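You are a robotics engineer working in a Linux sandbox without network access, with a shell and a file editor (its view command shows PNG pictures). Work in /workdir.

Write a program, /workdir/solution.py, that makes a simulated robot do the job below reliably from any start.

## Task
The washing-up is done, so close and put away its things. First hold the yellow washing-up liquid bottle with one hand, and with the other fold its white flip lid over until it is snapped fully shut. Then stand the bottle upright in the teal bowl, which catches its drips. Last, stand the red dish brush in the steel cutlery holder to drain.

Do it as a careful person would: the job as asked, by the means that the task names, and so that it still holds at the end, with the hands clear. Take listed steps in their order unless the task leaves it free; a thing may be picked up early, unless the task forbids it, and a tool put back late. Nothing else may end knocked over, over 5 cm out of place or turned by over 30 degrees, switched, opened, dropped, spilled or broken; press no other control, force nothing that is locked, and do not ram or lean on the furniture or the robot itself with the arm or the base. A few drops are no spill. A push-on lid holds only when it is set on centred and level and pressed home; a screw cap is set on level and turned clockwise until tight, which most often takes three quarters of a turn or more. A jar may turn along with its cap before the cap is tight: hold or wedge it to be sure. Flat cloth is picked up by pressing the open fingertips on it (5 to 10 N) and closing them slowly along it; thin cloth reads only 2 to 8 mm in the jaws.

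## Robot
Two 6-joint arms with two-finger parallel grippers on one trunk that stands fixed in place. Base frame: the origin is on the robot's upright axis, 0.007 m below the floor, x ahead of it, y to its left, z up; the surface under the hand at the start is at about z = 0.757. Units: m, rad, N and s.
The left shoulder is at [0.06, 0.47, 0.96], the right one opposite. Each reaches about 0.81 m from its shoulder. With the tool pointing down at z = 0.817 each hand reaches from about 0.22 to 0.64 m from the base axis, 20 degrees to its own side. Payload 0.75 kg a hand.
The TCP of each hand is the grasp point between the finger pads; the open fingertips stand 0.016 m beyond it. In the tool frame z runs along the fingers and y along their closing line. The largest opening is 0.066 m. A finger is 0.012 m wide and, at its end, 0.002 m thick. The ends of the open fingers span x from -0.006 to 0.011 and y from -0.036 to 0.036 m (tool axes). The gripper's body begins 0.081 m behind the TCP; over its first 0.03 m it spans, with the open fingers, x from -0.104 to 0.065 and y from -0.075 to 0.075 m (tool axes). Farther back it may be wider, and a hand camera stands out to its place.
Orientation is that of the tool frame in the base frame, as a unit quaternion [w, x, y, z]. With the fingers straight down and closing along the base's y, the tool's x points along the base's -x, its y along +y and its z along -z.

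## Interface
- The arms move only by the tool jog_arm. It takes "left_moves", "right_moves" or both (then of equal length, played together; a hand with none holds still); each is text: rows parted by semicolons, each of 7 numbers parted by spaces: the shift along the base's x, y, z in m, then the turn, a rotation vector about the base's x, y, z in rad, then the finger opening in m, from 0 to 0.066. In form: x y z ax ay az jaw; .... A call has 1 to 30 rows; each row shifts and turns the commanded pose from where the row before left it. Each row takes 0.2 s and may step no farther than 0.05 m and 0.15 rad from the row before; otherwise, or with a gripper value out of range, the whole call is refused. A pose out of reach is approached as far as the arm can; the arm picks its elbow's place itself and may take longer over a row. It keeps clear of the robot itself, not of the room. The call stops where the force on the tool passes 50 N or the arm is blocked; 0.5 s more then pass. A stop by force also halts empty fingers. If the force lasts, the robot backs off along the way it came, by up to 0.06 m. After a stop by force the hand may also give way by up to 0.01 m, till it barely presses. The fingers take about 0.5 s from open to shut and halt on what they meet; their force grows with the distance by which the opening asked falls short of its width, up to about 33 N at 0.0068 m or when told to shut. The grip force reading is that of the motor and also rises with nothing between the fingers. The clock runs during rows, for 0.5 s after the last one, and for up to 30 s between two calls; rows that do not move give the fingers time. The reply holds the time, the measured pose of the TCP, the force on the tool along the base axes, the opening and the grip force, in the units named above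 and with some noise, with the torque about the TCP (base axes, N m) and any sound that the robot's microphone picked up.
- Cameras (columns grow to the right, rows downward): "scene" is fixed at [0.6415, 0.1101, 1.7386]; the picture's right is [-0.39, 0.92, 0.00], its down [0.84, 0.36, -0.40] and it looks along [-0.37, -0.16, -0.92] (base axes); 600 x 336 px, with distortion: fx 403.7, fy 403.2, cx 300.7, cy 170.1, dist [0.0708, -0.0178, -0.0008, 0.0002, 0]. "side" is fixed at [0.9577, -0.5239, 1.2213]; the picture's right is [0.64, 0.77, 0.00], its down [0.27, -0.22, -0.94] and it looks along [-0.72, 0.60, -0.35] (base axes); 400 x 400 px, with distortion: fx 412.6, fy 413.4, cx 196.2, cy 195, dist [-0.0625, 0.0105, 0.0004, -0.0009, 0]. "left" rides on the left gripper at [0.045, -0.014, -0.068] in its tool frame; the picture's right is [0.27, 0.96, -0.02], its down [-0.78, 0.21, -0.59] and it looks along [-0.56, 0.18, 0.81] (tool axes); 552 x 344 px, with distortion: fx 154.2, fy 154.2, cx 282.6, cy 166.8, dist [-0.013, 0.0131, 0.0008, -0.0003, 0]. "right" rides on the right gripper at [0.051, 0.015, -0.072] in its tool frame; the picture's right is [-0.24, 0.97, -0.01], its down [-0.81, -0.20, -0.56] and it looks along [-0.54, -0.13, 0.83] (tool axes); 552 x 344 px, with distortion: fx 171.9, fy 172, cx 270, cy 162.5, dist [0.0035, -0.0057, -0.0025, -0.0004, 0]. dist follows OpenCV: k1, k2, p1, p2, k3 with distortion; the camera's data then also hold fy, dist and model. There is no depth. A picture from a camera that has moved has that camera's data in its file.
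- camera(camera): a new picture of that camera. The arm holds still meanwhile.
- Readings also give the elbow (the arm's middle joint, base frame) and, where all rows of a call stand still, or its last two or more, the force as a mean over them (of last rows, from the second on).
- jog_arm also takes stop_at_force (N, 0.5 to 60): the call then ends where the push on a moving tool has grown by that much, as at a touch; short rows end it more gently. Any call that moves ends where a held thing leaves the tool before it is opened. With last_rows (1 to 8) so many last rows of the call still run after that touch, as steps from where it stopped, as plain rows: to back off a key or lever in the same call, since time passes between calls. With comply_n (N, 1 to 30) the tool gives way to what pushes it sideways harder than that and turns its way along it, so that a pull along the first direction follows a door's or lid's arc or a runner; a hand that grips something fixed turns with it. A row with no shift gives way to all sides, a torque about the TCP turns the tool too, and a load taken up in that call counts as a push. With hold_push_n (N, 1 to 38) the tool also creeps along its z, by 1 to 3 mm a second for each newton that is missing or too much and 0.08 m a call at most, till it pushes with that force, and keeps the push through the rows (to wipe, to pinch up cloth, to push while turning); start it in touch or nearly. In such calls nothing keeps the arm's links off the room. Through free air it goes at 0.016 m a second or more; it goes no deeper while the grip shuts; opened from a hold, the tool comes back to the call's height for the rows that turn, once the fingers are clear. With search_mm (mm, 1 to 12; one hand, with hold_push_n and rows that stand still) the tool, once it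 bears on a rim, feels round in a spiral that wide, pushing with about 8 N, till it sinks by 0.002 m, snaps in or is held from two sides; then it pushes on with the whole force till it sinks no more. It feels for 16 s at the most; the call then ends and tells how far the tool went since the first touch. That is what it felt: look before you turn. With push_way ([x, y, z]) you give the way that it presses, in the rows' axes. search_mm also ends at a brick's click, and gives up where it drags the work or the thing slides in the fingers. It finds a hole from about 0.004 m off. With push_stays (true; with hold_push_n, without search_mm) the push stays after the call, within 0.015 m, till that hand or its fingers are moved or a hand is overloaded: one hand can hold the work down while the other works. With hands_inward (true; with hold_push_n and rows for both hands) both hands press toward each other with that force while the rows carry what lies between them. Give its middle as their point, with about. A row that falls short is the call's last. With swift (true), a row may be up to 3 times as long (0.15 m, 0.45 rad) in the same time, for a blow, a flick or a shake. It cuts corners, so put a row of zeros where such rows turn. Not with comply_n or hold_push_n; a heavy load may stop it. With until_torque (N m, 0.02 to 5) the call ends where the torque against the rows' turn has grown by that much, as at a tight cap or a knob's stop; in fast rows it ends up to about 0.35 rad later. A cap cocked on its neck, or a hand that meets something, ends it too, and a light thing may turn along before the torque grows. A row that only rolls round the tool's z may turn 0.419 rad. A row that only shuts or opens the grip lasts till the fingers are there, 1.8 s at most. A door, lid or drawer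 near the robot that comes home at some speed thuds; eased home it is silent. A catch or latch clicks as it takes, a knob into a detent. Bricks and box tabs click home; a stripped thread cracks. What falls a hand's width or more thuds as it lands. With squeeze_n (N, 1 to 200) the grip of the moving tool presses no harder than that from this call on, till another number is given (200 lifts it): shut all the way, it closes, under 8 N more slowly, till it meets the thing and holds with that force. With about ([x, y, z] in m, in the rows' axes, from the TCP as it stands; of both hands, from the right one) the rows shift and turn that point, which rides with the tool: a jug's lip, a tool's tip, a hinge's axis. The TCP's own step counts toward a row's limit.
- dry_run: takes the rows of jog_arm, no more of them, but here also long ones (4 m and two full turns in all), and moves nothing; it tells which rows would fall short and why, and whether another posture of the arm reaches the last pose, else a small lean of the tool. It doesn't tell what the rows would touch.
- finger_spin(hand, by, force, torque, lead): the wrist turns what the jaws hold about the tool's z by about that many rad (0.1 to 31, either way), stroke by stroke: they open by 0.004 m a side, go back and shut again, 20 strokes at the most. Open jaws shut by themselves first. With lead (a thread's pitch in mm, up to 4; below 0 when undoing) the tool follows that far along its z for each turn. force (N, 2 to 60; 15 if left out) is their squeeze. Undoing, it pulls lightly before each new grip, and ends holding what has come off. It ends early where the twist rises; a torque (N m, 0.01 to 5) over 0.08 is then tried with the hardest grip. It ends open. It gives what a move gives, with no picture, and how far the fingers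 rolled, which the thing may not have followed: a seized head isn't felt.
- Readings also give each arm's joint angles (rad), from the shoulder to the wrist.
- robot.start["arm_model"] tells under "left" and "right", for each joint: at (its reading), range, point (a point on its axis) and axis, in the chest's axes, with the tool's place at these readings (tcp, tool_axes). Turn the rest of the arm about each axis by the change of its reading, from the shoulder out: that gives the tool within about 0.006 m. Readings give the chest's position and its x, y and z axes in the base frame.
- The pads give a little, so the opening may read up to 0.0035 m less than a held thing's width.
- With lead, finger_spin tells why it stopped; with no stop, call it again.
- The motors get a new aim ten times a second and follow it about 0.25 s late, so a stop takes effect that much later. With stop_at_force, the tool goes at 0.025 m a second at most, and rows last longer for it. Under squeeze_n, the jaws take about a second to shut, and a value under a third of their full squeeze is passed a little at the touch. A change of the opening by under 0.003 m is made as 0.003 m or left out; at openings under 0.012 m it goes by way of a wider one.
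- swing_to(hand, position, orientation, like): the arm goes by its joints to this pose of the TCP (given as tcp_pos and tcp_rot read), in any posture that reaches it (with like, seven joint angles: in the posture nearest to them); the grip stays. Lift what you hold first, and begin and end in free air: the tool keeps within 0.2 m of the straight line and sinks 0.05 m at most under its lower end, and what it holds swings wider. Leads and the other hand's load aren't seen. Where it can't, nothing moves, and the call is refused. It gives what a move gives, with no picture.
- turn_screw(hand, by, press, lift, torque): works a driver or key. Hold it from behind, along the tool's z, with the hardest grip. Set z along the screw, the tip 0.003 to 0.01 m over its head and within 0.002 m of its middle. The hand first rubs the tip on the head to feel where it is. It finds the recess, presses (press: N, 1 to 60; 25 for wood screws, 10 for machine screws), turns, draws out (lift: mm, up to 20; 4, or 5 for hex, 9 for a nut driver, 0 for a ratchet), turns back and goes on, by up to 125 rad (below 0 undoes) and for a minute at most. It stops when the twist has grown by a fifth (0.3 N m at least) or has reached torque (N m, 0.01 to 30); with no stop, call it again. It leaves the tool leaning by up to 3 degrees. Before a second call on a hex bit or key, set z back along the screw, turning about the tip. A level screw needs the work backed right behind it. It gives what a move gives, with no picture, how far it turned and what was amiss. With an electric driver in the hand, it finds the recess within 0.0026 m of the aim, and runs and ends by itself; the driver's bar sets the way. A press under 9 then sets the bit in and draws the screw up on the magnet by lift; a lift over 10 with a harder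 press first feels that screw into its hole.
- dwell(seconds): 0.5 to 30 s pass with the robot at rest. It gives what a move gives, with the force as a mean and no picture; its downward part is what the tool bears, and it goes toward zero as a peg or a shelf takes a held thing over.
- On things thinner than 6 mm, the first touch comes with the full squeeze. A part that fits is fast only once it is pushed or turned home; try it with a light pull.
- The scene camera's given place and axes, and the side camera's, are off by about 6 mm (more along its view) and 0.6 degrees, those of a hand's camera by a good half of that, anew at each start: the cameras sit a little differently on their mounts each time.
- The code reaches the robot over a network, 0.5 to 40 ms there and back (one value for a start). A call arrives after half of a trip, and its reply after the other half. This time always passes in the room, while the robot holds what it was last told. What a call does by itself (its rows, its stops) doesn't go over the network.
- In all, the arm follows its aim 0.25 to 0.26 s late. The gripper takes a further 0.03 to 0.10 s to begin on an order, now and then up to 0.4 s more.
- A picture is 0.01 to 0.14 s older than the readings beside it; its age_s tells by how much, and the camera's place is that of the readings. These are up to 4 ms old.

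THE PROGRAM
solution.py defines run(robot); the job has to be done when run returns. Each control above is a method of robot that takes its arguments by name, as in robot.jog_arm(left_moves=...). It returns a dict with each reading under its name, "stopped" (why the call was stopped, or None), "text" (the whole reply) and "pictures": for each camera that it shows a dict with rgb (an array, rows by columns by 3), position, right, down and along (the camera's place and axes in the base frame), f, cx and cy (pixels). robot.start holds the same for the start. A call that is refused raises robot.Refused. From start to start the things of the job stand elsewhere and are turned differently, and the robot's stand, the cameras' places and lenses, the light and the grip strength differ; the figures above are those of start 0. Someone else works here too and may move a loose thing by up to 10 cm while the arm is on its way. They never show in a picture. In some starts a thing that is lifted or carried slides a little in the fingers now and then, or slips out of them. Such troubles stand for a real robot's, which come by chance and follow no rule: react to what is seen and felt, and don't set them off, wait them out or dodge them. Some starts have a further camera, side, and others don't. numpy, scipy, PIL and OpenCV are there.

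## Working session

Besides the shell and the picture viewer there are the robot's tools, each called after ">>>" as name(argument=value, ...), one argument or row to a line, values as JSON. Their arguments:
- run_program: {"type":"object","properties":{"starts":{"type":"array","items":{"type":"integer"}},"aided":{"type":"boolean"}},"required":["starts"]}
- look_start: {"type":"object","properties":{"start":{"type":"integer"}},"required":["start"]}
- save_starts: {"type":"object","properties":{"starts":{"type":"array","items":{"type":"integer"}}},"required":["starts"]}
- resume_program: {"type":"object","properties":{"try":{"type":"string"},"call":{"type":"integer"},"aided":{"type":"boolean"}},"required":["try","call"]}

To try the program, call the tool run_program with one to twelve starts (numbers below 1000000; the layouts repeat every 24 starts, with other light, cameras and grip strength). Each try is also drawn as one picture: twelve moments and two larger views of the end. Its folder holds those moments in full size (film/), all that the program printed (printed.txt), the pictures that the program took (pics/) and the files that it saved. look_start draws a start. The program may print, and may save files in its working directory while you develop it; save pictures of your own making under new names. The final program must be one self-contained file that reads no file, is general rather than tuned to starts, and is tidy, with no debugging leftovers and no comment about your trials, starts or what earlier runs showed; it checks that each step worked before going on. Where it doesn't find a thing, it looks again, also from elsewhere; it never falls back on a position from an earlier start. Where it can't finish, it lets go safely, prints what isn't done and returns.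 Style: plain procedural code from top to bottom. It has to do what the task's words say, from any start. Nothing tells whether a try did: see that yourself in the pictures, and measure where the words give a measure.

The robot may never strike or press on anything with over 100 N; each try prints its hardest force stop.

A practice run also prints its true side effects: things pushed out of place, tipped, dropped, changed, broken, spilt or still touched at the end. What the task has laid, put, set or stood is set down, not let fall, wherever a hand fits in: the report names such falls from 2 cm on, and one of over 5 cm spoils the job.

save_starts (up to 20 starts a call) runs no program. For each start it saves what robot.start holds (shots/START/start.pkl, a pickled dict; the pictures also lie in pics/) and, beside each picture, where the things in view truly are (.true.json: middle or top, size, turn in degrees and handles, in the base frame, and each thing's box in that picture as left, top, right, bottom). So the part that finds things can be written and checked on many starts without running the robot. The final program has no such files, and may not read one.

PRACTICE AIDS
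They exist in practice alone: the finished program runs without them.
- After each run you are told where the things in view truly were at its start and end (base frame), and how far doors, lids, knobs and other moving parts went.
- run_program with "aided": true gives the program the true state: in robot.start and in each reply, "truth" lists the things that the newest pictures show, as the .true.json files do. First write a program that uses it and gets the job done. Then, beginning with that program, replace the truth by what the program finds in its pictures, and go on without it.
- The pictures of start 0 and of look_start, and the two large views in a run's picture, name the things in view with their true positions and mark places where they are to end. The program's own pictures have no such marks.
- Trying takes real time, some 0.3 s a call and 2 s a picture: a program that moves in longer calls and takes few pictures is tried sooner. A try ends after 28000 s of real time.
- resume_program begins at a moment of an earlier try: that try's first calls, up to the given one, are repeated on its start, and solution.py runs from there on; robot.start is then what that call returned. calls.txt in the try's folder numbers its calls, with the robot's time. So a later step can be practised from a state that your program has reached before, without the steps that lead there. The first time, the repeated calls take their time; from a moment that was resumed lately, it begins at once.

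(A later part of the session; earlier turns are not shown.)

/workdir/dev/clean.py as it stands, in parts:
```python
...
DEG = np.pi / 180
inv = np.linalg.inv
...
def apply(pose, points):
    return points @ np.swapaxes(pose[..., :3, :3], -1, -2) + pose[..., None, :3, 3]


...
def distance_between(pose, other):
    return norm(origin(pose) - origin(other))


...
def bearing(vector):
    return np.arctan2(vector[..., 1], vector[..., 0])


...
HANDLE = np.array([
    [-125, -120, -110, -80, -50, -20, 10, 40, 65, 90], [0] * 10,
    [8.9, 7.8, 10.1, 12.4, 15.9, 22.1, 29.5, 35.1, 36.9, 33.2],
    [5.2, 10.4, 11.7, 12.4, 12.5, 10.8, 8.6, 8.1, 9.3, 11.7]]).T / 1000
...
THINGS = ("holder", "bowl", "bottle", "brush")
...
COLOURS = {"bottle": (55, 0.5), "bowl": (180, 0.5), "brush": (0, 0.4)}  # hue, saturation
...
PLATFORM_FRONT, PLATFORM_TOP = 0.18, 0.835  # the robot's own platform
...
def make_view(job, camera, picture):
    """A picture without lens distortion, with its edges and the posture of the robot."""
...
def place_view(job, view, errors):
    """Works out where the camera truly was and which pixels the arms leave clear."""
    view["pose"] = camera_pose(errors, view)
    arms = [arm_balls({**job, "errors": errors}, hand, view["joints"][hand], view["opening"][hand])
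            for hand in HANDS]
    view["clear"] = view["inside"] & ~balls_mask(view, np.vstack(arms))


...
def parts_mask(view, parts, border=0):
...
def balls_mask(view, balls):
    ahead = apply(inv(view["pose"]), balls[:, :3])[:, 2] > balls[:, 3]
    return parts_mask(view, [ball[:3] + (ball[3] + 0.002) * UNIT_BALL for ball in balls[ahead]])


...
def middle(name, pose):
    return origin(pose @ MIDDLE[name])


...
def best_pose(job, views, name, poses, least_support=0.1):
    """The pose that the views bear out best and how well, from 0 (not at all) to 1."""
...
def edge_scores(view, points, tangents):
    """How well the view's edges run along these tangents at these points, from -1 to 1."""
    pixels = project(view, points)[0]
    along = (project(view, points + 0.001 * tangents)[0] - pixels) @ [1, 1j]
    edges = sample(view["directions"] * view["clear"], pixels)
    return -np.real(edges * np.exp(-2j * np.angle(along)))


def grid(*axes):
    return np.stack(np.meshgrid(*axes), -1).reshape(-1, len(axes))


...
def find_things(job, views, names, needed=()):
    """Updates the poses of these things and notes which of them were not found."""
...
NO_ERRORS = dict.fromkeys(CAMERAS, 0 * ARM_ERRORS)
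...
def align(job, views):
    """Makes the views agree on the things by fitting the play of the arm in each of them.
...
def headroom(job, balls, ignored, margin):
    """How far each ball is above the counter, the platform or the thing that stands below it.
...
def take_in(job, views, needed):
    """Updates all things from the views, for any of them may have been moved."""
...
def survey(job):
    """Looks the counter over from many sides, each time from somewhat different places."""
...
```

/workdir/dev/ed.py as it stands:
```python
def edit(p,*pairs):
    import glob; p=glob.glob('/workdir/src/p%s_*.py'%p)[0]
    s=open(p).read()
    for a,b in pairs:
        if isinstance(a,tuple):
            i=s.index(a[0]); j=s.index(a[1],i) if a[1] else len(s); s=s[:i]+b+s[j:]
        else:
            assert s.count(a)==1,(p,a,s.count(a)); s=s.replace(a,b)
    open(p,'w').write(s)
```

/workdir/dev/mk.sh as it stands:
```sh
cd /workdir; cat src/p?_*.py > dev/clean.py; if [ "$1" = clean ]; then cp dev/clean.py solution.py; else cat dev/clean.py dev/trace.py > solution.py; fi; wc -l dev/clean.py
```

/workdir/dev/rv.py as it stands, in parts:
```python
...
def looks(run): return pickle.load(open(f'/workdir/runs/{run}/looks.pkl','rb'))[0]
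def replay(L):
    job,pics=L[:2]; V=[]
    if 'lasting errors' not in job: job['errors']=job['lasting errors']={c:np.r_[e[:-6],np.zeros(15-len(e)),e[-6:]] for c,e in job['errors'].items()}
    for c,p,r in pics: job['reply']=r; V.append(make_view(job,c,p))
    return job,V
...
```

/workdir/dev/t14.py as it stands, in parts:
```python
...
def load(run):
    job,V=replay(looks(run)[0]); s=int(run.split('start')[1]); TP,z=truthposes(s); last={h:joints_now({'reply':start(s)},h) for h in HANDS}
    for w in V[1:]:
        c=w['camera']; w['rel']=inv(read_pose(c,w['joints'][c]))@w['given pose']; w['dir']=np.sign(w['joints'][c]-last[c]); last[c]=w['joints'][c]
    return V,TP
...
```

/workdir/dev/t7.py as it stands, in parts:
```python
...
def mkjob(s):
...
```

```bash
cd /workdir/dev; sed -n '/^def find_lid/,$p' ../src/p3*.py; sed -n '/^def guesses/,/^def best_pose/p' ../src/p3*.py; grep -n "STANDING =\|LOOSE =\|ANYHOW =" ../src/p3*.py; cat trace.py | head -70
```

```text
def find_lid(job, views):
    """Sets which way the lid points, and with it the bottle's turn, and how far it is open."""
    twists, angles = grid(np.arange(-180, 180, 4), np.arange(0, 151, 5)).T * DEG
    bottles = job["things"]["bottle"] @ turn(Z, twists)
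    lids = lid_pose(bottles, angles)
    scores = sum(lid_scores(view, lids) for view in views)
    cap = max(scores[angles == 0].max(), 0)  # the bare cap looks much like a shut lid
    scores -= cap * np.interp(angles / DEG, [30, 70], [0.5, 0])
    change = abs(twists) + abs(angles - job["lid"])
    best = np.argmax(scores - (change if is_held(job, "bottle") else np.minimum(change, 1) / 2))
    job["things"]["bottle"], job["lid"] = bottles[best], angles[best]


def find_things(job, views, names, needed=()):
    """Updates the poses of these things and notes which of them were not found."""
    job["unseen"] = []
    for name in names:
        if name == "holder":
            pose = find_holder(job, views)
        else:
            pose = find_coloured(job, views, name, name in needed)
        if pose is None:
            job["unseen"].append(name)
        else:
            job["things"][name] = pose


# Spreads of the errors: six joints, the shoulder's place, the camera's place and its turn.
ARM_ERRORS = np.r_[np.array([1, 1, 1, 3, 1.5, 3]) * DEG, [0.005] * 3, [0.003] * 3, [0.3 * DEG] * 3]
SCENE_ERRORS = np.r_[np.zeros(9), [0.007] * 3, [0.6 * DEG] * 3]
NO_ERRORS = dict.fromkeys(CAMERAS, 0 * ARM_ERRORS)
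PLAY = np.r_[[0.3 * DEG] * 6, np.zeros(9)]  # the part that changes from posture to posture


def align(job, views):
    """Makes the views agree on the things by fitting the play of the arm in each of them.

    Until the robot is calibrated, its lasting errors and the counter's height are fitted too.
    """
    things = {name: expected(job, name) for name in COLOURS if name in job["things"]}
    spread = np.concatenate([
        np.r_[0.01, SCENE_ERRORS, ARM_ERRORS, ARM_ERRORS] * (not job["calibrated"]),
        *(PLAY * (view["camera"] in HANDS) for view in views),
        *(freedom for _, freedom in things.values())])

    def unknowns(values):
        (rise,), changes, steps = np.split(values, [1, -6 * len(things)])
        changes, plays = np.split(changes.reshape(-1, len(PLAY)), [len(CAMERAS)])
        lasting = {name: job["lasting errors"][name] + row for name, row in zip(CAMERAS, changes)}
        errors = [{**lasting, view["camera"]: lasting[view["camera"]] + play}
                  for view, play in zip(views, plays)]
        poses = {name: shift(rise * Z) @ nudged(name, things[name][0], step)
                 for name, step in zip(things, steps.reshape(-1, 6))}
        return rise, lasting, errors, poses

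    def unpack(values):
        _, _, errors, poses = unknowns(values)
        return list(map(camera_pose, errors, views)), poses

    tolerances = np.geomspace(6, 0.7, 7) if job["calibrated"] else np.geomspace(10, 0.7, 11)
    rise, lasting, errors, poses = unknowns(fit_outlines(views, unpack, spread, tolerances))
    if not job["calibrated"]:
        job["lasting errors"], job["things"], job["counter"] = lasting, poses, job["counter"] + rise
    job["errors"] = {camera: errors[i][camera] for i, camera in enumerate(CAMERAS)}
    for view, view_errors in zip(views, errors):
        place_view(job, view, view_errors)


def guesses(job, view, name, fallen):
    """Rough poses for the thing, from the view's larger patches of its colour."""
    labels, _ = ndimage.label(view["patches"][name][0])
    sizes = np.bincount(labels.ravel())[1:]
    height = 0.025 if fallen or name == "brush" else 0.06
    for label in np.argsort(-sizes)[:5]:
        row, col = np.nonzero(labels == label + 1)
        rays = np.c_[col, row, np.ones(len(row))] @ (view["pose"][:3, :3] @ inv(view["lens"])).T
        if sizes[label] < 40 or rays[:, 2].max() > -0.1:
            continue
        eye = origin(view["pose"])
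        spots = eye + rays * (job["counter"] + height - eye[2]) / rays[:, 2:]
        centre = spots.mean(0)
        widths, axes = np.linalg.eigh(np.cov(spots[:, :2].T))
        if np.any(centre[:2] < WORK_LOW) or np.any(centre[:2] > WORK_HIGH) or widths[1] < 0.009**2:
            continue
        at = shift(centre) @ turn(Z, bearing(axes[:, 1]))
        if not fallen:
            for heading in {"bowl": [0], "bottle": [0, 90], "brush": [0, 180]}[name]:
                yield at @ turn(Z, heading * DEG) @ shift(-height * Z)
        elif name == "bottle":
            for heading, tilt in product((0, 180), (90, 50)):
                yield at @ turn(Z, heading * DEG) @ turn(Y, tilt * DEG) @ shift(-0.07 * Z)
        elif name == "brush":
            for heading, roll in product((0, 180), (0, 90, 180, 270)):
                yield at @ turn(Z, heading * DEG) @ turn(X, roll * DEG) @ shift(-height * Z)


def best_pose(job, views, name, poses, least_support=0.1):
223:STANDING = np.array([0.05, 0.05, 0.0003, 0.001, 0.001, 0.6])  # spread of a pose on the counter
224:LOOSE = np.array([0.01, 0.01, 0.01, 0.1, 0.1, 0.2])
225:ANYHOW = np.array([0.03, 0.03, 0.02, 0.3, 0.3, 0.3])


# ---- development trace
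import pickle, time, traceback
_OUT=open('trace.txt','w'); _N={'bottle':'washing-up liquid bottle','bowl':'bowl','brush':'dish brush','holder':'spoon holder'}; _S={'pics':[],'looks':[],'truth':{}}
def _p(*a): print(*a,file=_OUT,flush=True)
def _mm(v): return str(np.round(np.asarray(v)*1000).astype(int).tolist()).replace(' ','')
def _wrap(name,after):
    f=globals()[name]
    def g(*a,**k):
        try: r=f(*a,**k)
        except Exception as e:
            if name in('command','take_in'): after(None,*a,**k); _p('  !!',name,e)
            raise
        after(r,*a,**k); return r
    globals()[name]=g
def _cmd(r,job,control,**k):
    r=job['reply']; ex={k:v for k,v in r.items() if not k.startswith(('left_','right_','chest')) and 'joints allow' not in k and k not in('t','text','pictures','truth','arm_model','stopped','stops so far') and v is not None and 'mean' not in k}
    if ex: _p('  *',r['t'],control,str(ex)[:150])
def _move(r,job,hand,*c,**k):
    s=step_between(c[-1],tool_now(job,hand)); r=job['reply']
    _p('  move',r['t'],hand[0],len(c),_mm(origin(c[-1])),'e',_mm(s[:3]),'r%.1f'%(norm(s[3:])/DEG),'F',_mm(np.array(r[hand+'_force'])/1000),'o',r[hand+'_opening'],'q',np.round(joints_now(job,hand)[3:],2))
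def _view(r,job,camera,picture): _S['pics'].append((camera,picture,{k:v for k,v in job['reply'].items() if k not in('pictures','text')}))
_ti=take_in
def take_in(job,views,needed):
    import copy
    _S['looks'].append((copy.deepcopy({k:v for k,v in job.items() if k not in('robot','reply')}),_S['pics'][-len(views):],needed,dict(_S['truth']))); _S['t0']=time.process_time()
    return _ti(job,views,needed)
def _take_in(r,job,views,needed):
    dt=time.process_time()-_S['t0']; T=_S['truth']; o=[]
    for n,P in job['things'].items():
        t=T.get(_N[n]); c=apply(P,np.array([[0,0,{'bottle':.09,'brush':.02,'bowl':.007,'holder':.004}[n]]]))[0]
        q=best_pose(job,views,n,[P])[1] if n in COLOURS else sum(holder_evidence(v,origin(P)[None])[0] for v in views)
        o.append(n[:3]+(('e'+_mm(c-t.get('centre',t.get('top')))) if t else _mm(c))+('y%d t%d'%(bearing(P[:3,0])/DEG,np.arccos(min(P[2,2],1))/DEG) if n in HOME else '')+' q%.2f'%q)
    l=T.get('flip lid'); _S['truth']={}
    _p('LOOK',len(_S['looks'])-1,job['reply']['t'],*o,'lid %d'%round(job['lid']/DEG),'(%d y%d)'%(l['now'],np.degrees(np.arctan2(-l['axis'][0],l['axis'][1]))) if l else '','%.1fs'%dt,'play',*[_mm(origin(tool_now(job,h))-origin(true_pose(job['lasting errors'],h,joints_now(job,h)))) for h in HANDS])
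def _plan(p): return p and '%s b%d m%s c%.1f'%(p['hand'],p['bend'],p['margin'],p['cost'])+(' ang%s'%np.round(np.degrees(p['angles'])) if 'angles' in p else ' q%s'%np.round(p['joints'],1))
_wrap('command',_cmd); _wrap('move',_move); _wrap('make_view',_view); _wrap('take_in',_take_in)
_wrap('swing',lambda r,job,hand,g:_p('  swing',job['reply']['t'],hand[0],_mm(origin(tool_now(job,hand))),'dq%.1f'%(abs(joints_now(job,hand)-g).max()/DEG)))
_wrap('set_jaw',lambda r,job,hand,o,*a:_p('  jaw',hand[0],round(o,3),job['reply'][hand+'_opening'],job['reply'][hand+'_finger_force']))
_wrap('plan_transfer',lambda r,job,n,*a:_p('PLAN',n,_plan(r),r and _mm(origin(r['goal']))+'y%d'%(bearing(r['goal'][:3,0])/DEG)))
_wrap('fold_lid',lambda r,job,p:_p('FOLDED',_plan(p)))
_wrap('calibrate',lambda r,job,views:_p('CAL',job['counter'].round(4),[(n,round(float(best_pose(job,views,n,[p])[1]),2)) for n,p in job['things'].items()]))
_run=run
class _Spy:
    def __init__(s,r): s._r=r
    def __getattr__(s,k): return getattr(s._r,k)
    def camera(s,**k):
        r=s._r.camera(**k); _S['truth'].update({t['name']:t for t in r.get('truth') or []}); return r
def run(robot):
    try: _run(_Spy(robot))
    except Exception: traceback.print_exc(limit=-3,file=_OUT); print('CRASH',traceback.format_exc(limit=-2))
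    _OUT.flush(); pickle.dump((_S['looks'],_S['pics'][:11]),open('looks.pkl','wb'))

_new_job0 = new_job
def new_job(robot):
    for h in HANDS:
        if h not in robot.start["pictures"]:
            robot.start["pictures"][h] = robot.camera(camera=h)["pictures"][h]
    job = _new_job0(robot)
    job["shut"] = robot.start["t"] > 150
    return job
```

```bash
cd /workdir/dev; cat > e44.py <<'E'
from ed import edit
edit(5,
(('def calibrate(job, views):','def survey(job):'),'''def calibrate(job, views):
    """Fits the robot's errors on the coloured things, without the brush if that lies oddly."""
    for names in (list(COLOURS), ["bottle", "bowl"]):
        trial = {**job, "things": {}, "unseen": names}
        for view in views:
            place_view(trial, view, NO_ERRORS)
            find_things(trial, [view], trial["unseen"])
        if len(trial["things"]) > 1:
            align(trial, views)
            if all(best_pose(trial, views, name, [pose])[1] > 0.75
                   for name, pose in trial["things"].items()):
                job.update(trial, calibrated=True, unseen=THINGS)
                return
    raise RuntimeError("the pictures do not agree on where the things are")


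'''))
E
python3 e44.py; sed -i 's/\btrial\b/fitted/g' ../src/p5_*.py; sh mk.sh; sed -n '/^def calibrate/,/^def survey/p' clean.py; cat > t33.py <<'E'
from t7 import *
from rv import *
for run in ('021_start106','019_start97'):
    L,pics=pickle.load(open(f'/workdir/runs/{run}/looks.pkl','rb'))
    job=mkjob(10); job['things']={}; job['counter']=0.75; V=[]
    for c,p,r in pics: job['reply']=r; V.append(make_view(job,c,p))
    calibrate(job,V); print(list(job['things'])); take_in(job,V,THINGS); print(job['counter'],{n:middle(n,p)*1000 for n,p in job['things'].items()},job['unseen'])
E
python3 t33.py
```

```text
1354 dev/clean.py
def calibrate(job, views):
    """Fits the robot's errors on the coloured things, without the brush if that lies oddly."""
    for names in (list(COLOURS), ["bottle", "bowl"]):
        fitted = {**job, "things": {}, "unseen": names}
        for view in views:
            place_view(fitted, view, NO_ERRORS)
            find_things(fitted, [view], fitted["unseen"])
        if len(fitted["things"]) > 1:
            align(fitted, views)
            if all(best_pose(fitted, views, name, [pose])[1] > 0.75
                   for name, pose in fitted["things"].items()):
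                job.update(fitted, calibrated=True, unseen=THINGS)
                return
    raise RuntimeError("the pictures do not agree on where the things are")


def survey(job):
['bottle', 'bowl']
0.7576123991142215 {'bottle': array([472.7 , 142.82, 853.25]), 'bowl': array([471.06, 141.31, 795.06]), 'holder': array([ 428.5 , -210.  ,  815.11]), 'brush': array([198.17,  14.93, 768.85])} []
['bottle', 'bowl', 'brush']
0.7481934424240405 {'bottle': array([440.17,   6.12, 836.86]), 'bowl': array([412.35, 250.3 , 785.58]), 'brush': array([250.67,  11.51, 771.96]), 'holder': array([ 397.  , -108.  ,  805.69])} []
```

```bash
cd /workdir/dev; cat > resume.py <<'E'
import sys
from rv import *
job=looks(sys.argv[1])[1][0]
open('/workdir/solution.py','a').write('''
_new_job1 = new_job
def new_job(robot):
    job = _new_job1(robot)
    job["errors"] = job["lasting errors"] = {c: np.array(e) for c, e in %r.items()}
    job["counter"], job["calibrated"] = %r, True
    job["things"] = {n: np.array(p) for n, p in %r.items()}
    job["lid"] *= not job["shut"]
    return job
''' % ({c:e.tolist() for c,e in job['lasting errors'].items()}, float(job['counter']), {n:job['things'][n].tolist() for n in ('bowl',)}))
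E
sh mk.sh; python3 resume.py 019_start106
```

```text
1354 dev/clean.py
```

>>> resume_program(
  try="019_start106",
  call=142,
)

```text
start 106: the program ran to its end; ended at 777 s after 419 calls; force stops 1, the hardest at 50 N; side effects: dish brush was dropped, not set down; picture: runs/022_start106/film.png
truly, at the start (base frame, m): washing-up liquid bottle middle [0.453, -0.105, 0.842], turned 75.0 degrees; flip lid middle [0.461, -0.072, 0.941], turned to 150.0 degrees (shut 0.0, open 150.0); bowl top [0.474, 0.14, 0.759], turned -86.0 degrees; dish brush middle [0.231, -0.103, 0.772], turned -83.0 degrees; spoon holder top [0.429, -0.212, 0.756], turned 22.0 degrees; steel spoon holder middle [0.429, -0.212, 0.81], turned 22.0 degrees; teal bowl middle [0.474, 0.14, 0.79], turned -86.0 degrees; steel wok turner middle [0.506, -0.508, 0.853], turned -158.0 degrees; tumbler middle [0.588, -0.378, 0.798], turned 136.0 degrees; blue scouring sponge middle [0.614, -0.252, 0.762]; big wash pot middle [0.417, -0.545, 0.816], turned -104.0 degrees; small white bowl middle [0.77, -0.19, 0.928], turned 13.0 degrees
truly, at the end (base frame, m): washing-up liquid bottle middle [0.476, 0.141, 0.85]; flip lid middle [0.477, 0.141, 0.945], turned to 0.0 degrees (shut 0.0, open 150.0); dish brush middle [0.213, 0.027, 0.765], turned -96.0 degrees; spoon holder top [0.429, -0.212, 0.756], turned 22.0 degrees; steel spoon holder middle [0.429, -0.212, 0.81], turned 22.0 degrees; teal bowl middle [0.474, 0.14, 0.79], turned -86.0 degrees; big wash pot middle [0.417, -0.545, 0.816], turned -104.0 degrees; steel wok turner middle [0.506, -0.508, 0.853], turned -158.0 degrees; blue tap lever middle [0.336, -0.688, 1.205], turned to 0.0 degrees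 (shut 0.0, open 90.0)
truly, parts that move: flip lid turns from 0 (shut) to 150 (open) degrees: 150 at the start, 0 to 150 on the way, 0 at the end; blue tap lever turns from 0 (shut) to 90 (open) degrees: 0 at the start, 0 to 0 on the way, 0 at the end
Trouble: the arm stopped: stopped in row 1 (right hand): the force on the tool passed its limit at 50 N (the readings are from after the stop); the commanded pose is now the measured one
Not done: stand the brush in the holder
```

```bash
cd /workdir; grep -v swing runs/022_start106/trace.txt | sed -E 's/ bot\[.*bru/ bru/; s/ hol\[.*//; s/ q \[.*//; s/ q\[[^]]*\]//' | cut -c1-120 | head -75
```

```text
  jaw l 0.066 0.0659 0.1
  jaw r 0.066 0.0659 0.0
LOOK 0 231.9 bow[473,139,759] q0.94
PLAN brush None None
PLAN brush left b1 m-0.005 c6.5 [272,48,787]y-90
  jaw l 0.032 0.0318 0.1
LOOK 1 247.9 bow[474,139,759] q0.95
  move 255.0 l 2 [221,34,809] e [1,2,1] r0.4 F [4,-5,5] o 0.0318
  move 255.8 l 1 [221,34,809] e [0,0,-1] r0.2 F [-5,10,4] o 0.0318
LOOK 2 256.8 bow[474,139,759] q0.94
  move 263.5 l 2 [249,42,1056] e [2,-5,-3] r0.7 F [-14,20,-12] o 0.0318
LOOK 3 266.8 bow[474,139,759] q0.96
PLAN brush None None
PLAN brush left b1 m-0.005 c5.8 [276,54,776]y-75
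  jaw l 0.032 0.0318 0.0
LOOK 4 276.9 bow[474,139,759] q0.95
  move 282.4 l 2 [259,86,1050] e [2,-1,-3] r0.4 F [0,1,-10] o 0.0318
LOOK 5 286.2 bow[474,139,759] q0.96
PLAN brush None None
PLAN brush right b1 m-0.005 c4.4 [311,-57,770]y89
  jaw r 0.032 0.0318 0.0
LOOK 6 295.6 bow[474,139,759] q0.86
  move 301.3 r 2 [250,-40,1060] e [3,3,-2] r0.4 F [-14,-22,-12] o 0.0318
LOOK 7 304.6 bow[474,140,759] q0.96
PLAN brush None None
PLAN brush right b1 m-0.005 c5.2 [311,-58,767]y75
  jaw r 0.032 0.0318 0.1
LOOK 8 314.0 bow[474,139,759] q0.95
  move 321.3 r 2 [236,-41,809] e [-1,-2,1] r0.6 F [4,4,4] o 0.0318
  move 322.1 r 1 [236,-41,809] e [-1,-1,-1] r0.2 F [-11,-15,3] o 0.0318
LOOK 9 323.1 bow[474,139,759] q0.94
  move 329.9 r 2 [266,-42,1054] e [3,4,-1] r0.5 F [-17,-23,-11] o 0.0318
LOOK 10 333.5 bow[474,139,759] q0.94
PLAN brush None None
PLAN brush right b1 m-0.005 c8.8 [266,-29,791]y-90
  jaw r 0.032 0.0318 0.1
LOOK 11 342.6 bow[474,139,759] q0.92
  move 347.0 r 2 [286,11,952] e [0,2,-1] r0.4 F [-22,-27,-7] o 0.0318
LOOK 12 350.7 bow[474,139,759] q0.96
PLAN brush None None
PLAN brush left b1 m-0.005 c6.1 [320,72,769]y89
  jaw l 0.032 0.0318 0.1
LOOK 13 360.0 bow[474,139,759] q0.93
  move 366.2 l 2 [226,-7,806] e [-2,2,0] r0.2 F [-7,14,5] o 0.0318
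  move 366.9 l 1 [226,-7,806] e [-1,1,-1] r0.1 F [-8,13,5] o 0.0318
LOOK 14 367.9 bow[474,139,759] q0.91
  move 373.7 l 2 [246,28,1051] e [7,-4,-2] r0.8 F [-1,2,-9] o 0.0318
LOOK 15 376.6 bow[474,139,759] q0.92
PLAN brush None None
PLAN brush right b1 m-0.005 c6.7 [312,-58,768]y75
  jaw r 0.032 0.0318 0.1
LOOK 16 385.9 bow[474,139,759] q0.88
  move 391.8 r 2 [254,-114,1046] e [3,1,-3] r0.6 F [1,2,-8] o 0.0318
LOOK 17 394.4 bow[474,139,759] q0.93
PLAN brush None None
PLAN brush right b1 m-0.005 c7.2 [320,72,766]y89
  jaw r 0.032 0.0318 0.0
LOOK 18 403.2 bow[474,140,759] q0.95
  move 409.0 r 2 [257,-89,1045] e [3,3,-4] r0.7 F [-1,0,-10] o 0.0318
LOOK 19 412.4 bow[474,139,759] q0.96
PLAN brush None None
PLAN brush left b1 m-0.005 c7.8 [320,72,769]y89
  jaw l 0.032 0.0318 0.1
LOOK 20 421.9 bow[474,139,759] q0.92
  move 429.6 l 2 [229,1,800] e [0,1,0] r0.5 F [-7,12,5] o 0.0318
LOOK 21 430.6 bow[474,139,759] q0.91
  move 438.1 l 2 [256,36,1048] e [5,-3,-5] r0.5 F [-3,2,-9] o 0.0318
LOOK 22 441.7 bow[474,139,759] q0.94
PLAN brush None None
PLAN brush right b1 m-0.005 c7.4 [320,72,769]y89
  jaw r 0.032 0.0318 0.1
LOOK 23 451.2 bow[474,140,759] q0.93
  move 457.9 r 2 [234,-88,789] e [3,-1,3] r0.6 F [-5,-14,13] o 0.0322
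  move 458.6 r 1 [234,-88,789] e [3,-1,3] r0.8 F [-3,-18,16] o 0.0322
  move 459.3 r 1 [234,-88,789] e [4,0,1] r0.5 F [1,-15,14] o 0.0314
```

```bash
cd /workdir; grep LOOK runs/022_start106/trace.txt | grep -oE 'bru[^ ]* t[0-9]* q[0-9.]*' | tr '\n' ' '; cd dev; python3 rv.py 022_start106:1:brush 022_start106:2:brush 022_start106:9:brush
```

```text
bru[198,6,766]y-85 t120 q0.80 bru[200,11,762]y-84 t113 q0.68 bru[200,11,762]y-83 t115 q0.67 bru[209,15,772]y-71 t96 q0.64 bru[198,4,768]y-83 t129 q0.75 bru[206,23,768]y92 t85 q0.63 bru[212,-58,769]y-87 t84 q0.65 bru[206,22,768]y92 t78 q0.71 bru[208,16,772]y92 t73 q0.69 bru[198,6,773]y-86 t124 q0.68 bru[198,9,767]y-83 t134 q0.62 bru[216,-17,759]y-69 t93 q0.65 bru[207,21,768]y93 t82 q0.72 bru[206,21,766]y92 t80 q0.74 bru[209,22,762]y90 t79 q0.71 bru[207,21,770]y92 t81 q0.68 bru[223,-54,747]y-67 t86 q0.86 bru[206,21,768]y93 t76 q0.70 bru[214,-19,762]y-68 t81 q0.77 bru[207,21,768]y92 t83 q0.70 bru[203,22,763]y94 t72 q0.64 bru[198,7,766]y-83 t127 q0.70 bru[206,22,768]y93 t83 q0.66 bru[207,23,771]y91 t77 q0.75 bru[194,34,769]y-89 t125 q0.73 bru[211,27,768]y-95 t138 q0.81 bru[211,27,769]y-95 t138 q0.80 bru[212,28,766]y-96 t138 q0.82 bru[211,27,769]y-95 t140 q0.85 bru[211,26,767]y-95 t138 q0.82 bru[211,26,768]y-95 t138 q0.71 bru[211,26,768]y-95 t139 q0.87 bru[211,27,767]y-96 t138 q0.93 bru[211,27,766]y-96 t140 q0.95 bru[211,26,768]y-95 t138 q0.85 bru[210,27,767]y-95 t140 q0.84 bru[210,26,766]y-95 t139 q0.81 bru[211,27,767]y-95 t140 q0.84 bru[211,27,767]y-96 t138 q0.92 bru[211,26,765]y-96 t136 q0.83 bru[211,27,767]y-95 t138 q0.85 bru[210,27,765]y-95 t138 q0.81 bru[211,27,767]y-95 t136 q0.88 bru[211,27,768]y-95 t141 q0.82 bru[210,27,765]y-96 t137 q0.84 bru[209,25,763]y-95 t135 q0.79 bru[211,26,768]y-95 t140 q0.85 bru[209,28,766]y-97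 t132 q0.97 bru[210,27,766]y-96 t132 q0.95 bru[211,27,767]y-96 t135 q0.87 bru[211,28,768]y-95 t139 q0.78 bru[211,28,766]y-95 t139 q0.83 bru[211,27,767]y-95 t142 q0.85 bru[211,27,767]y-95 t141 q0.77 bru[210,28,766]y-95 t138 q0.87 022_start106:1:brush [0.17 0.67 0.52] [0.   0.19 0.48]
022_start106:2:brush [0.17 0.59 0.48] [0.   0.1  0.52]
022_start106:9:brush [0.59 0.38 0.37] [0.08 0.57 0.27]
```

View /workdir/pics/a.png

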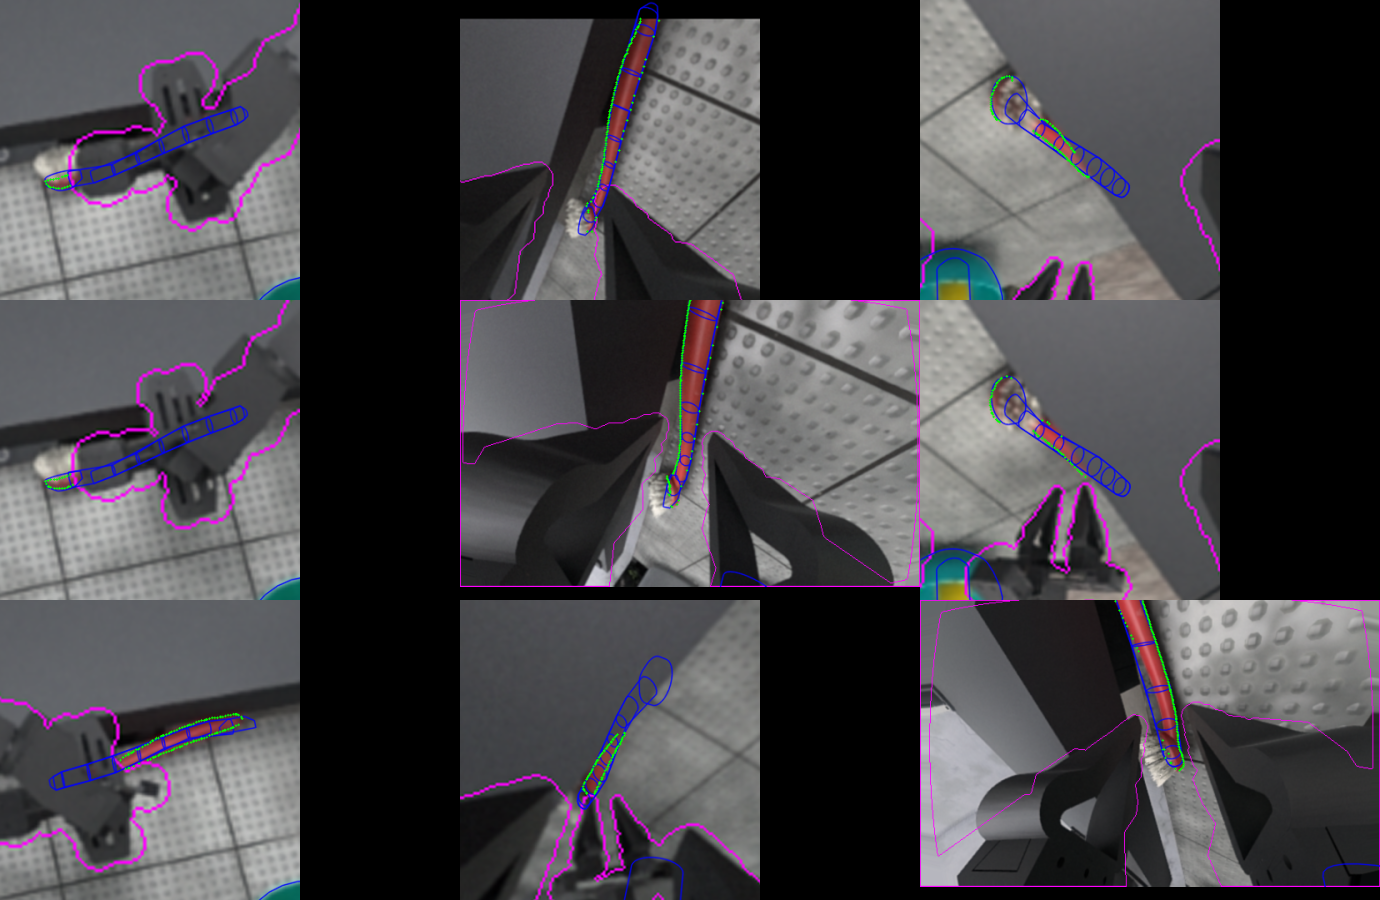

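```bash
cd /workdir; sed -n '/^def make_view/,/^def fit_outlines/p;/^def agreement/,/^STANDING/p' src/p3*.py; grep -v swing runs/022_start106/trace.txt | sed -E 's/ bow\[.*//; s/ q \[.*//; s/ q\[[^]]*\]//' | cut -c1-110 | sed -n '76,104p'
```

```text
def make_view(job, camera, picture):
    """A picture without lens distortion, with its edges and the posture of the robot."""
    lens = np.array([[picture["f"], 0, picture["cx"]],
                     [0, picture.get("fy", picture["f"]), picture["cy"]], [0, 0, 1]], float)
    distortion = np.array(picture.get("dist", np.zeros(5)), float)
    rgb = np.asarray(picture["rgb"], np.float32)
    maps = cv2.initUndistortRectifyMap(lens, distortion, None, lens, rgb.shape[1::-1], cv2.CV_32F)
    inside = cv2.remap(np.ones(rgb.shape[:2]), *maps, cv2.INTER_LINEAR) > 0.99
    rgb = cv2.remap(rgb, *maps, cv2.INTER_LINEAR, borderMode=cv2.BORDER_REPLICATE)
    rgb = cv2.GaussianBlur(white_balanced(rgb), (0, 0), 0.5)
    pose = shift(picture["position"])
    pose[:3, :3] = Rotation.from_matrix(
        np.c_[picture["right"], picture["down"], picture["along"]]).as_matrix()
    view = {"camera": camera, "lens": lens, "given pose": pose, "inside": inside, "rgb": rgb,
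            "joints": {hand: joints_now(job, hand) for hand in HANDS},
            "opening": {hand: job["reply"][hand + "_opening"] for hand in HANDS},
            "patches": {name: colour_patches(rgb, name) for name in COLOURS},
            "white": white_patches(rgb), "directions": edge_directions(rgb)}
    place_view(job, view, job["errors"])
    return view


def camera_pose(errors, view):
    camera = view["camera"]
    mount = shift(errors[camera][-6:-3]) @ turn(errors[camera][-3:])
    if camera not in HANDS:
        return view["given pose"] @ mount
    joints = view["joints"][camera]
    tool_error = true_pose(errors, camera, joints) @ inv(read_pose(camera, joints))
    return tool_error @ view["given pose"] @ mount


def place_view(job, view, errors):
    """Works out where the camera truly was and which pixels the arms leave clear."""
    view["pose"] = camera_pose(errors, view)
    arms = [arm_balls({**job, "errors": errors}, hand, view["joints"][hand], view["opening"][hand])
            for hand in HANDS]
    view["clear"] = view["inside"] & ~balls_mask(view, np.vstack(arms))


def project(view, points, pose=None):
    """Pixels of points in the base frame, and how many pixels a metre spans there."""
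    local = apply(inv(view["pose"] if pose is None else pose), points)
    scale = np.diag(view["lens"])[:2] / np.maximum(local[..., 2:], 0.005)
    return local[..., :2] * scale + view["lens"][:2, 2], scale[..., 0]


def sample(image, pixels):
    """The image's values at these pixels; zero outside it."""
    col, row = np.moveaxis(np.round(pixels).astype(int), -1, 0)
    inside = (0 <= row) & (row < image.shape[0]) & (0 <= col) & (col < image.shape[1])
    return image[row * inside, col * inside] * inside


def parts_mask(view, parts, border=0):
    mask = np.zeros(np.add(view["inside"].shape, 2 * border), np.uint8)
    for part in parts:
        part = part[apply(inv(view["pose"]), part)[:, 2] > 0.005]
        if len(part):
            pixels = np.round(project(view, part)[0] + border).astype(np.int32)
            cv2.fillConvexPoly(mask, cv2.convexHull(pixels), 1)
    return mask > 0


def balls_mask(view, balls):
    ahead = apply(inv(view["pose"]), balls[:, :3])[:, 2] > balls[:, 3]
    return parts_mask(view, [ball[:3] + (ball[3] + 0.002) * UNIT_BALL for ball in balls[ahead]])


# ---------------------------------------------------------------- fitting outlines

def match_outline(view, name, pose, reach):
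    """Pairs coloured edges with points of the thing's outline that face the same way."""
    pixels = [project(view, apply(pose, part))[0] for part in PARTS[name]]
    blur = 1 + 0.001 * view["lens"][0, 0] / norm(middle(name, pose) - origin(view["pose"]))
    reach = reach * blur
    low, high = np.vstack(pixels).min(0) - reach, np.vstack(pixels).max(0) + reach
    edges = view["patches"][name][1]
    edges = edges[np.all((low < edges[:, :2]) & (edges[:, :2] < high), 1)]
    edges = edges[sample(view["clear"], edges[:, :2])]
    if name == "bottle":
        edges = edges[~sample(view["white"], edges[:, :2])]
    seen, facing = np.hsplit(edges[::len(edges) // 160 + 1], 2)
    least, distance = np.full((2, len(seen)), np.inf)
    points, normals = np.zeros((len(seen), 3)), np.zeros((len(seen), 2))
    for part, corners in zip(PARTS[name], pixels):
        first = cv2.convexHull(corners.astype(np.float32), returnPoints=False)[:, 0]
        second = np.roll(first, -1)
        sides = corners[second] - corners[first]
        lengths = norm(sides, axis=1, keepdims=True) + 1e-9
        outward = sides[:, ::-1] * [1, -1] / lengths
        gaps = seen @ outward.T - np.sum(outward * corners[first], 1)
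        side = np.where(facing @ outward.T > 0.7, gaps, -np.inf).argmax(1)
        offset = seen - corners[first[side]]
        along = np.clip(np.sum(offset * sides[side], 1, keepdims=True) / lengths[side]**2, 0, 1)
        offset = offset - along * sides[side]
        cost = np.sum(offset * outward[side], 1) + abs(np.sum(offset * (sides / lengths)[side], 1))
        better = cost < least
        points[better] = (part[first[side]] * (1 - along) + part[second[side]] * along)[better]
        normals[better], least[better] = outward[side][better], cost[better]
        distance[better] = norm(offset[better], axis=1)
    near = distance < reach
    if name == "bottle":  # its cap hides the top of the neck, and the bowl may hide its foot
        beyond = seen + np.multiply.outer([3, 6, 9], facing)
        beside_bowl = sample(view["patches"]["bowl"][0], beyond).any(0)
        near &= (points[:, 2] < NECK) & ~(beside_bowl & (points[:, 2] < 0.03))
    return points[near], seen[near], normals[near] / blur


def fit_outlines(views, unpack, spread, tolerances):
def agreement(job, views, name, pose):
    """For each view, the shares of the outline that are seen there and that are plainly missing."""
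    shares = []
    for view in views:
        border = 100
        mask = parts_mask(view, [apply(pose, part) for part in PARTS[name]], border)
        rims = cv2.findContours(mask.astype(np.uint8), cv2.RETR_EXTERNAL, cv2.CHAIN_APPROX_NONE)[0]
        outline = np.vstack(rims)[::2, 0] - border if rims else np.full((1, 2), -border)
        _, edges, normals = match_outline(view, name, pose, 1.5)
        spacing = 2 + len(outline) / 80
        seen = norm(outline[:, None] - edges, axis=2).min(1, initial=np.inf) < spacing
        covered = [view["patches"][other][0] for other in COLOURS if other != name]
        if "holder" in job["things"]:
            covered.append(parts_mask(view, [apply(job["things"]["holder"], PARTS["holder"][0])]))
        if name == "bottle":
            lid_reach = 20 + 32 * np.sin(job["lid"] / 2)
            top = solid((160, 19, 19), (190, lid_reach, lid_reach))
            covered += [parts_mask(view, [apply(pose, top)]), view["white"]]
        covered = ndimage.maximum_filter(np.any(covered, 0), 5)
        plain = sample(view["clear"] & ~covered, outline)
        shares.append((seen.mean(), (plain & ~seen).mean()))
    return np.transpose(shares)


# ---------------------------------------------------------------- finding things

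STANDING = np.array([0.05, 0.05, 0.0003, 0.001, 0.001, 0.6])  # spread of a pose on the counter
  move 460.0 r 1 [234,-88,789] e [4,-1,-1] r0.9 F [18,-1,4] o 0.0314
LOOK 24 461.0
  move 468.0 r 2 [265,-125,1041] e [-12,3,-11] r2.4 F [0,1,-10] o 0.0318
LOOK 25 471.1
PLAN brush None None
PLAN brush left b1 m-0.005 c3.5 [264,95,792]y-90
  jaw l 0.032 0.0318 0.1
LOOK 26 480.4
  move 486.6 l 2 [228,77,809] e [-1,1,2] r0.6 F [4,-4,6] o 0.0318
  move 487.4 l 1 [228,77,809] e [0,2,-1] r0.4 F [-8,15,1] o 0.0318
  move 488.2 l 1 [228,77,809] e [0,-1,0] r0.3 F [-5,8,0] o 0.0318
LOOK 27 489.2
  move 495.0 l 2 [252,79,1058] e [4,-4,-2] r0.3 F [-13,19,-11] o 0.0318
LOOK 28 498.1
PLAN brush None None
PLAN brush left b1 m-0.005 c3.9 [289,61,792]y-90
  jaw l 0.032 0.0318 0.1
LOOK 29 507.8
  move 514.2 l 2 [228,82,807] e [-1,2,2] r0.3 F [4,-4,4] o 0.0318
  move 515.0 l 1 [228,82,807] e [1,1,-1] r0.2 F [-8,14,2] o 0.0318
LOOK 30 516.0
  move 521.9 l 2 [252,86,1058] e [4,-5,-2] r0.8 F [-10,13,-10] o 0.0318
LOOK 31 525.4
PLAN brush None None
PLAN brush right b1 m-0.005 c5.1 [277,-18,792]y-90
  jaw r 0.032 0.0318 0.0
LOOK 32 534.7
  move 540.8 r 2 [225,60,804] e [-1,-2,0] r0.4 F [-7,-17,5] o 0.0318
  move 541.5 r 1 [225,60,804] e [0,0,-1] r0.4 F [-7,-17,6] o 0.0318
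```

```bash
cd /workdir/dev; cat > t34.py <<'E'
from rv import *
# score straight edges along y at (x,z) over many views
def ev(run,ids):
    xs=np.arange(0.14,0.21,0.001); zs=np.arange(0.74,0.87,0.001); G=grid(xs,zs); ys=np.linspace(-.25,.25,41); S=0
    for i in ids:
        job,V=replay(looks(run)[i]); align(job,V)
        for v in V:
            P=np.stack([G[:,:1]+0*ys,ys+0*G[:,:1],G[:,1:]+0*ys],-1)
            s=edge_scores(v,P,Y)*(apply(inv(v['pose']),P)[...,2]>0.02)
            S=S+np.maximum(s.mean(1),0)
    S=S.reshape(len(zs),len(xs)); M=(S==ndimage.maximum_filter(S,9))
    k=np.argsort(-S[M])[:5]; print(run,[(int(x*1000),int(z*1000),round(float(s),1)) for (x,z),s in zip(G[M.ravel()][k],S[M][k])],job['counter'])
ev('022_start106',[0,1,2,8,9,13,14,26,27])
ev('019_start97',[0,14,15])
ev('019_start100',[0,19,20])
ev('019_start98',[0,11,12])
E
python3 t34.py
```

```text
022_start106 [(176, 836, 19.0), (187, 800, 15.6), (197, 769, 12.2), (207, 740, 11.1), (202, 755, 11.0)] 0.7521193445618145
019_start97 [(177, 835, 8.8), (174, 766, 6.4), (187, 794, 6.3), (187, 853, 4.4), (191, 778, 4.0)] 0.7481934424393669
019_start100 [(174, 832, 11.4), (185, 796, 7.8), (152, 781, 5.3), (191, 869, 5.3), (197, 759, 5.1)] 0.7395182647554609
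019_start98 [(209, 752, 14.0), (174, 832, 10.8), (173, 769, 8.5), (175, 852, 7.8), (189, 805, 6.5)] 0.754947037818859
```

```bash
cd /workdir/dev; cat > e45.py <<'E'
from ed import edit
edit(2,
('''DISHES_HEIGHT = 0.14
''','''PLATFORM = np.array([*product([0, 0.1, PLATFORM_FRONT], np.arange(-6, 7) / 10, [PLATFORM_TOP])])
DISHES_HEIGHT = 0.14
'''))
edit(3,
('which pixels the arms leave clear','which pixels the robot leaves clear'),
('''~balls_mask(view, np.vstack(arms))
''','''~balls_mask(view, np.vstack(arms))
    view["clear"] &= ~parts_mask(view, [PLATFORM])
'''))
edit(6,
('''        if distance_between(planned, tool) > 0.015 or headroom(job, balls, name, 0).min() < -0.005:
''','''        graze = min(plan["margin"] - 0.003, 0)
        blocked = headroom(job, balls, name, graze).min() < graze / 2 - 0.005
        if blocked or distance_between(planned, tool) > 0.015:
'''))
E
python3 e45.py; sh mk.sh; cat > t35.py <<'E'
from rv import *
L=looks('022_start106'); P=None
for i in range(0,12):
    job,V=replay(L[i])
    if P is not None: job['things']['brush']=P
    take_in(job,V,THINGS); P=job['things']['brush']
    print(i,(middle('brush',P)*1000).round(),round(bearing(P[:3,0])/DEG),round(np.arctan2(*P[2,1:3])/DEG),round(best_pose(job,V,'brush',[P])[1],2),(apply(P,HANDLE[[5,7],:3])*1000).round().ravel())
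E
python3 t35.py
```

```text
1358 dev/clean.py
0 [201.  12. 764.] -85 -124 0.84 [198.  26. 764. 214. -33. 760.]
1 [202.  17. 757.] -83 -123 0.81 [199.  31. 757. 217. -28. 757.]
2 [202.  17. 758.] -83 -123 0.85 [199.  31. 758. 217. -28. 756.]
3 [199.  15. 762.] -83 -134 0.89 [197.  28. 761. 213. -31. 759.]
4 [199.  13. 762.] -83 -134 0.93 [196.  27. 762. 213. -32. 759.]
5 [200.  14. 763.] -83 -139 0.92 [197.  28. 762. 213. -31. 759.]
6 [200.  15. 760.] -84 -130 0.79 [197.  28. 760. 213. -31. 756.]
7 [199.  15. 761.] -83 -134 0.9 [196.  28. 761. 213. -31. 759.]
8 [200.  15. 762.] -84 -133 0.93 [197.  29. 762. 213. -31. 758.]
9 [199.  15. 764.] -85 -127 0.9 [197.  28. 764. 213. -31. 762.]
10 [199.  15. 762.] -83 -138 0.92 [197.  28. 762. 213. -31. 758.]
11 [200.  16. 762.] -84 -134 0.87 [197.  29. 762. 213. -30. 758.]
```

```bash
cd /workdir/dev; sh mk.sh; python3 resume.py 019_start106; cat > g.sh <<'E'
grep -v swing /workdir/runs/$1/trace.txt | sed -E 's/ bot\[.* bru/ bru/; s/ hol\[.*//; s/ bow\[[^ ]* q[0-9.]*//; s/ q \[.*//; s/ q\[[^]]*\]//; s/ r[0-9.]* F/ F/' | cut -c1-110
E
```

```text
1358 dev/clean.py
```

>>> resume_program(
  try="019_start106",
  call=142,
)

```text
start 106: the program ran to its end; ended at 601 s after 312 calls; force stops 3, the hardest at 58 N; side effects: none; picture: runs/023_start106/film.png
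truly, at the start (base frame, m): washing-up liquid bottle middle [0.453, -0.105, 0.842], turned 75.0 degrees; flip lid middle [0.461, -0.072, 0.941], turned to 150.0 degrees (shut 0.0, open 150.0); bowl top [0.474, 0.14, 0.759], turned -86.0 degrees; dish brush middle [0.231, -0.103, 0.772], turned -83.0 degrees; spoon holder top [0.429, -0.212, 0.756], turned 22.0 degrees; steel spoon holder middle [0.429, -0.212, 0.81], turned 22.0 degrees; teal bowl middle [0.474, 0.14, 0.79], turned -86.0 degrees; steel wok turner middle [0.506, -0.508, 0.853], turned -158.0 degrees; tumbler middle [0.588, -0.378, 0.798], turned 136.0 degrees; blue scouring sponge middle [0.614, -0.252, 0.762]; big wash pot middle [0.417, -0.545, 0.816], turned -104.0 degrees; small white bowl middle [0.77, -0.19, 0.928], turned 13.0 degrees
truly, at the end (base frame, m): washing-up liquid bottle middle [0.476, 0.141, 0.85]; flip lid middle [0.477, 0.141, 0.945], turned to 0.0 degrees (shut 0.0, open 150.0); bowl top [0.474, 0.14, 0.759], turned -86.0 degrees; dish brush middle [0.425, -0.171, 0.876], turned -77.0 degrees; spoon holder top [0.429, -0.212, 0.756], turned 22.0 degrees; steel spoon holder middle [0.429, -0.212, 0.81], turned 22.0 degrees; big wash pot middle [0.417, -0.545, 0.816], turned -104.0 degrees; steel wok turner middle [0.506, -0.508, 0.853], turned -158.0 degrees; teal bowl middle [0.474, 0.14, 0.79], turned -86.0 degrees; blue tap lever middle [0.336, -0.688, 1.205], turned to 0.0 degrees (shut 0.0, open 90.0)
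truly, parts that move: flip lid turns from 0 (shut) to 150 (open) degrees: 150 at the start, 0 to 150 on the way, 0 at the end; blue tap lever turns from 0 (shut) to 90 (open) degrees: 0 at the start, 0 to 0 on the way, 0 at the end
Trouble: the arm stopped: stopped in row 1 (left hand): the force on the tool passed its limit at 50 N (the readings are from after the stop); the commanded pose is now the measured one
Trouble: the arm stopped: stopped in row 2 (right hand): the force on the tool passed its limit at 58 N (the readings are from after the stop); the commanded pose is now the measured one
Trouble: the arm stopped: stopped in row 1 (left hand): the force on the tool passed its limit at 50 N (the readings are from after the stop); the commanded pose is now the measured one
Done: shut the lid; stand the bottle in the bowl; stand the brush in the holder
```

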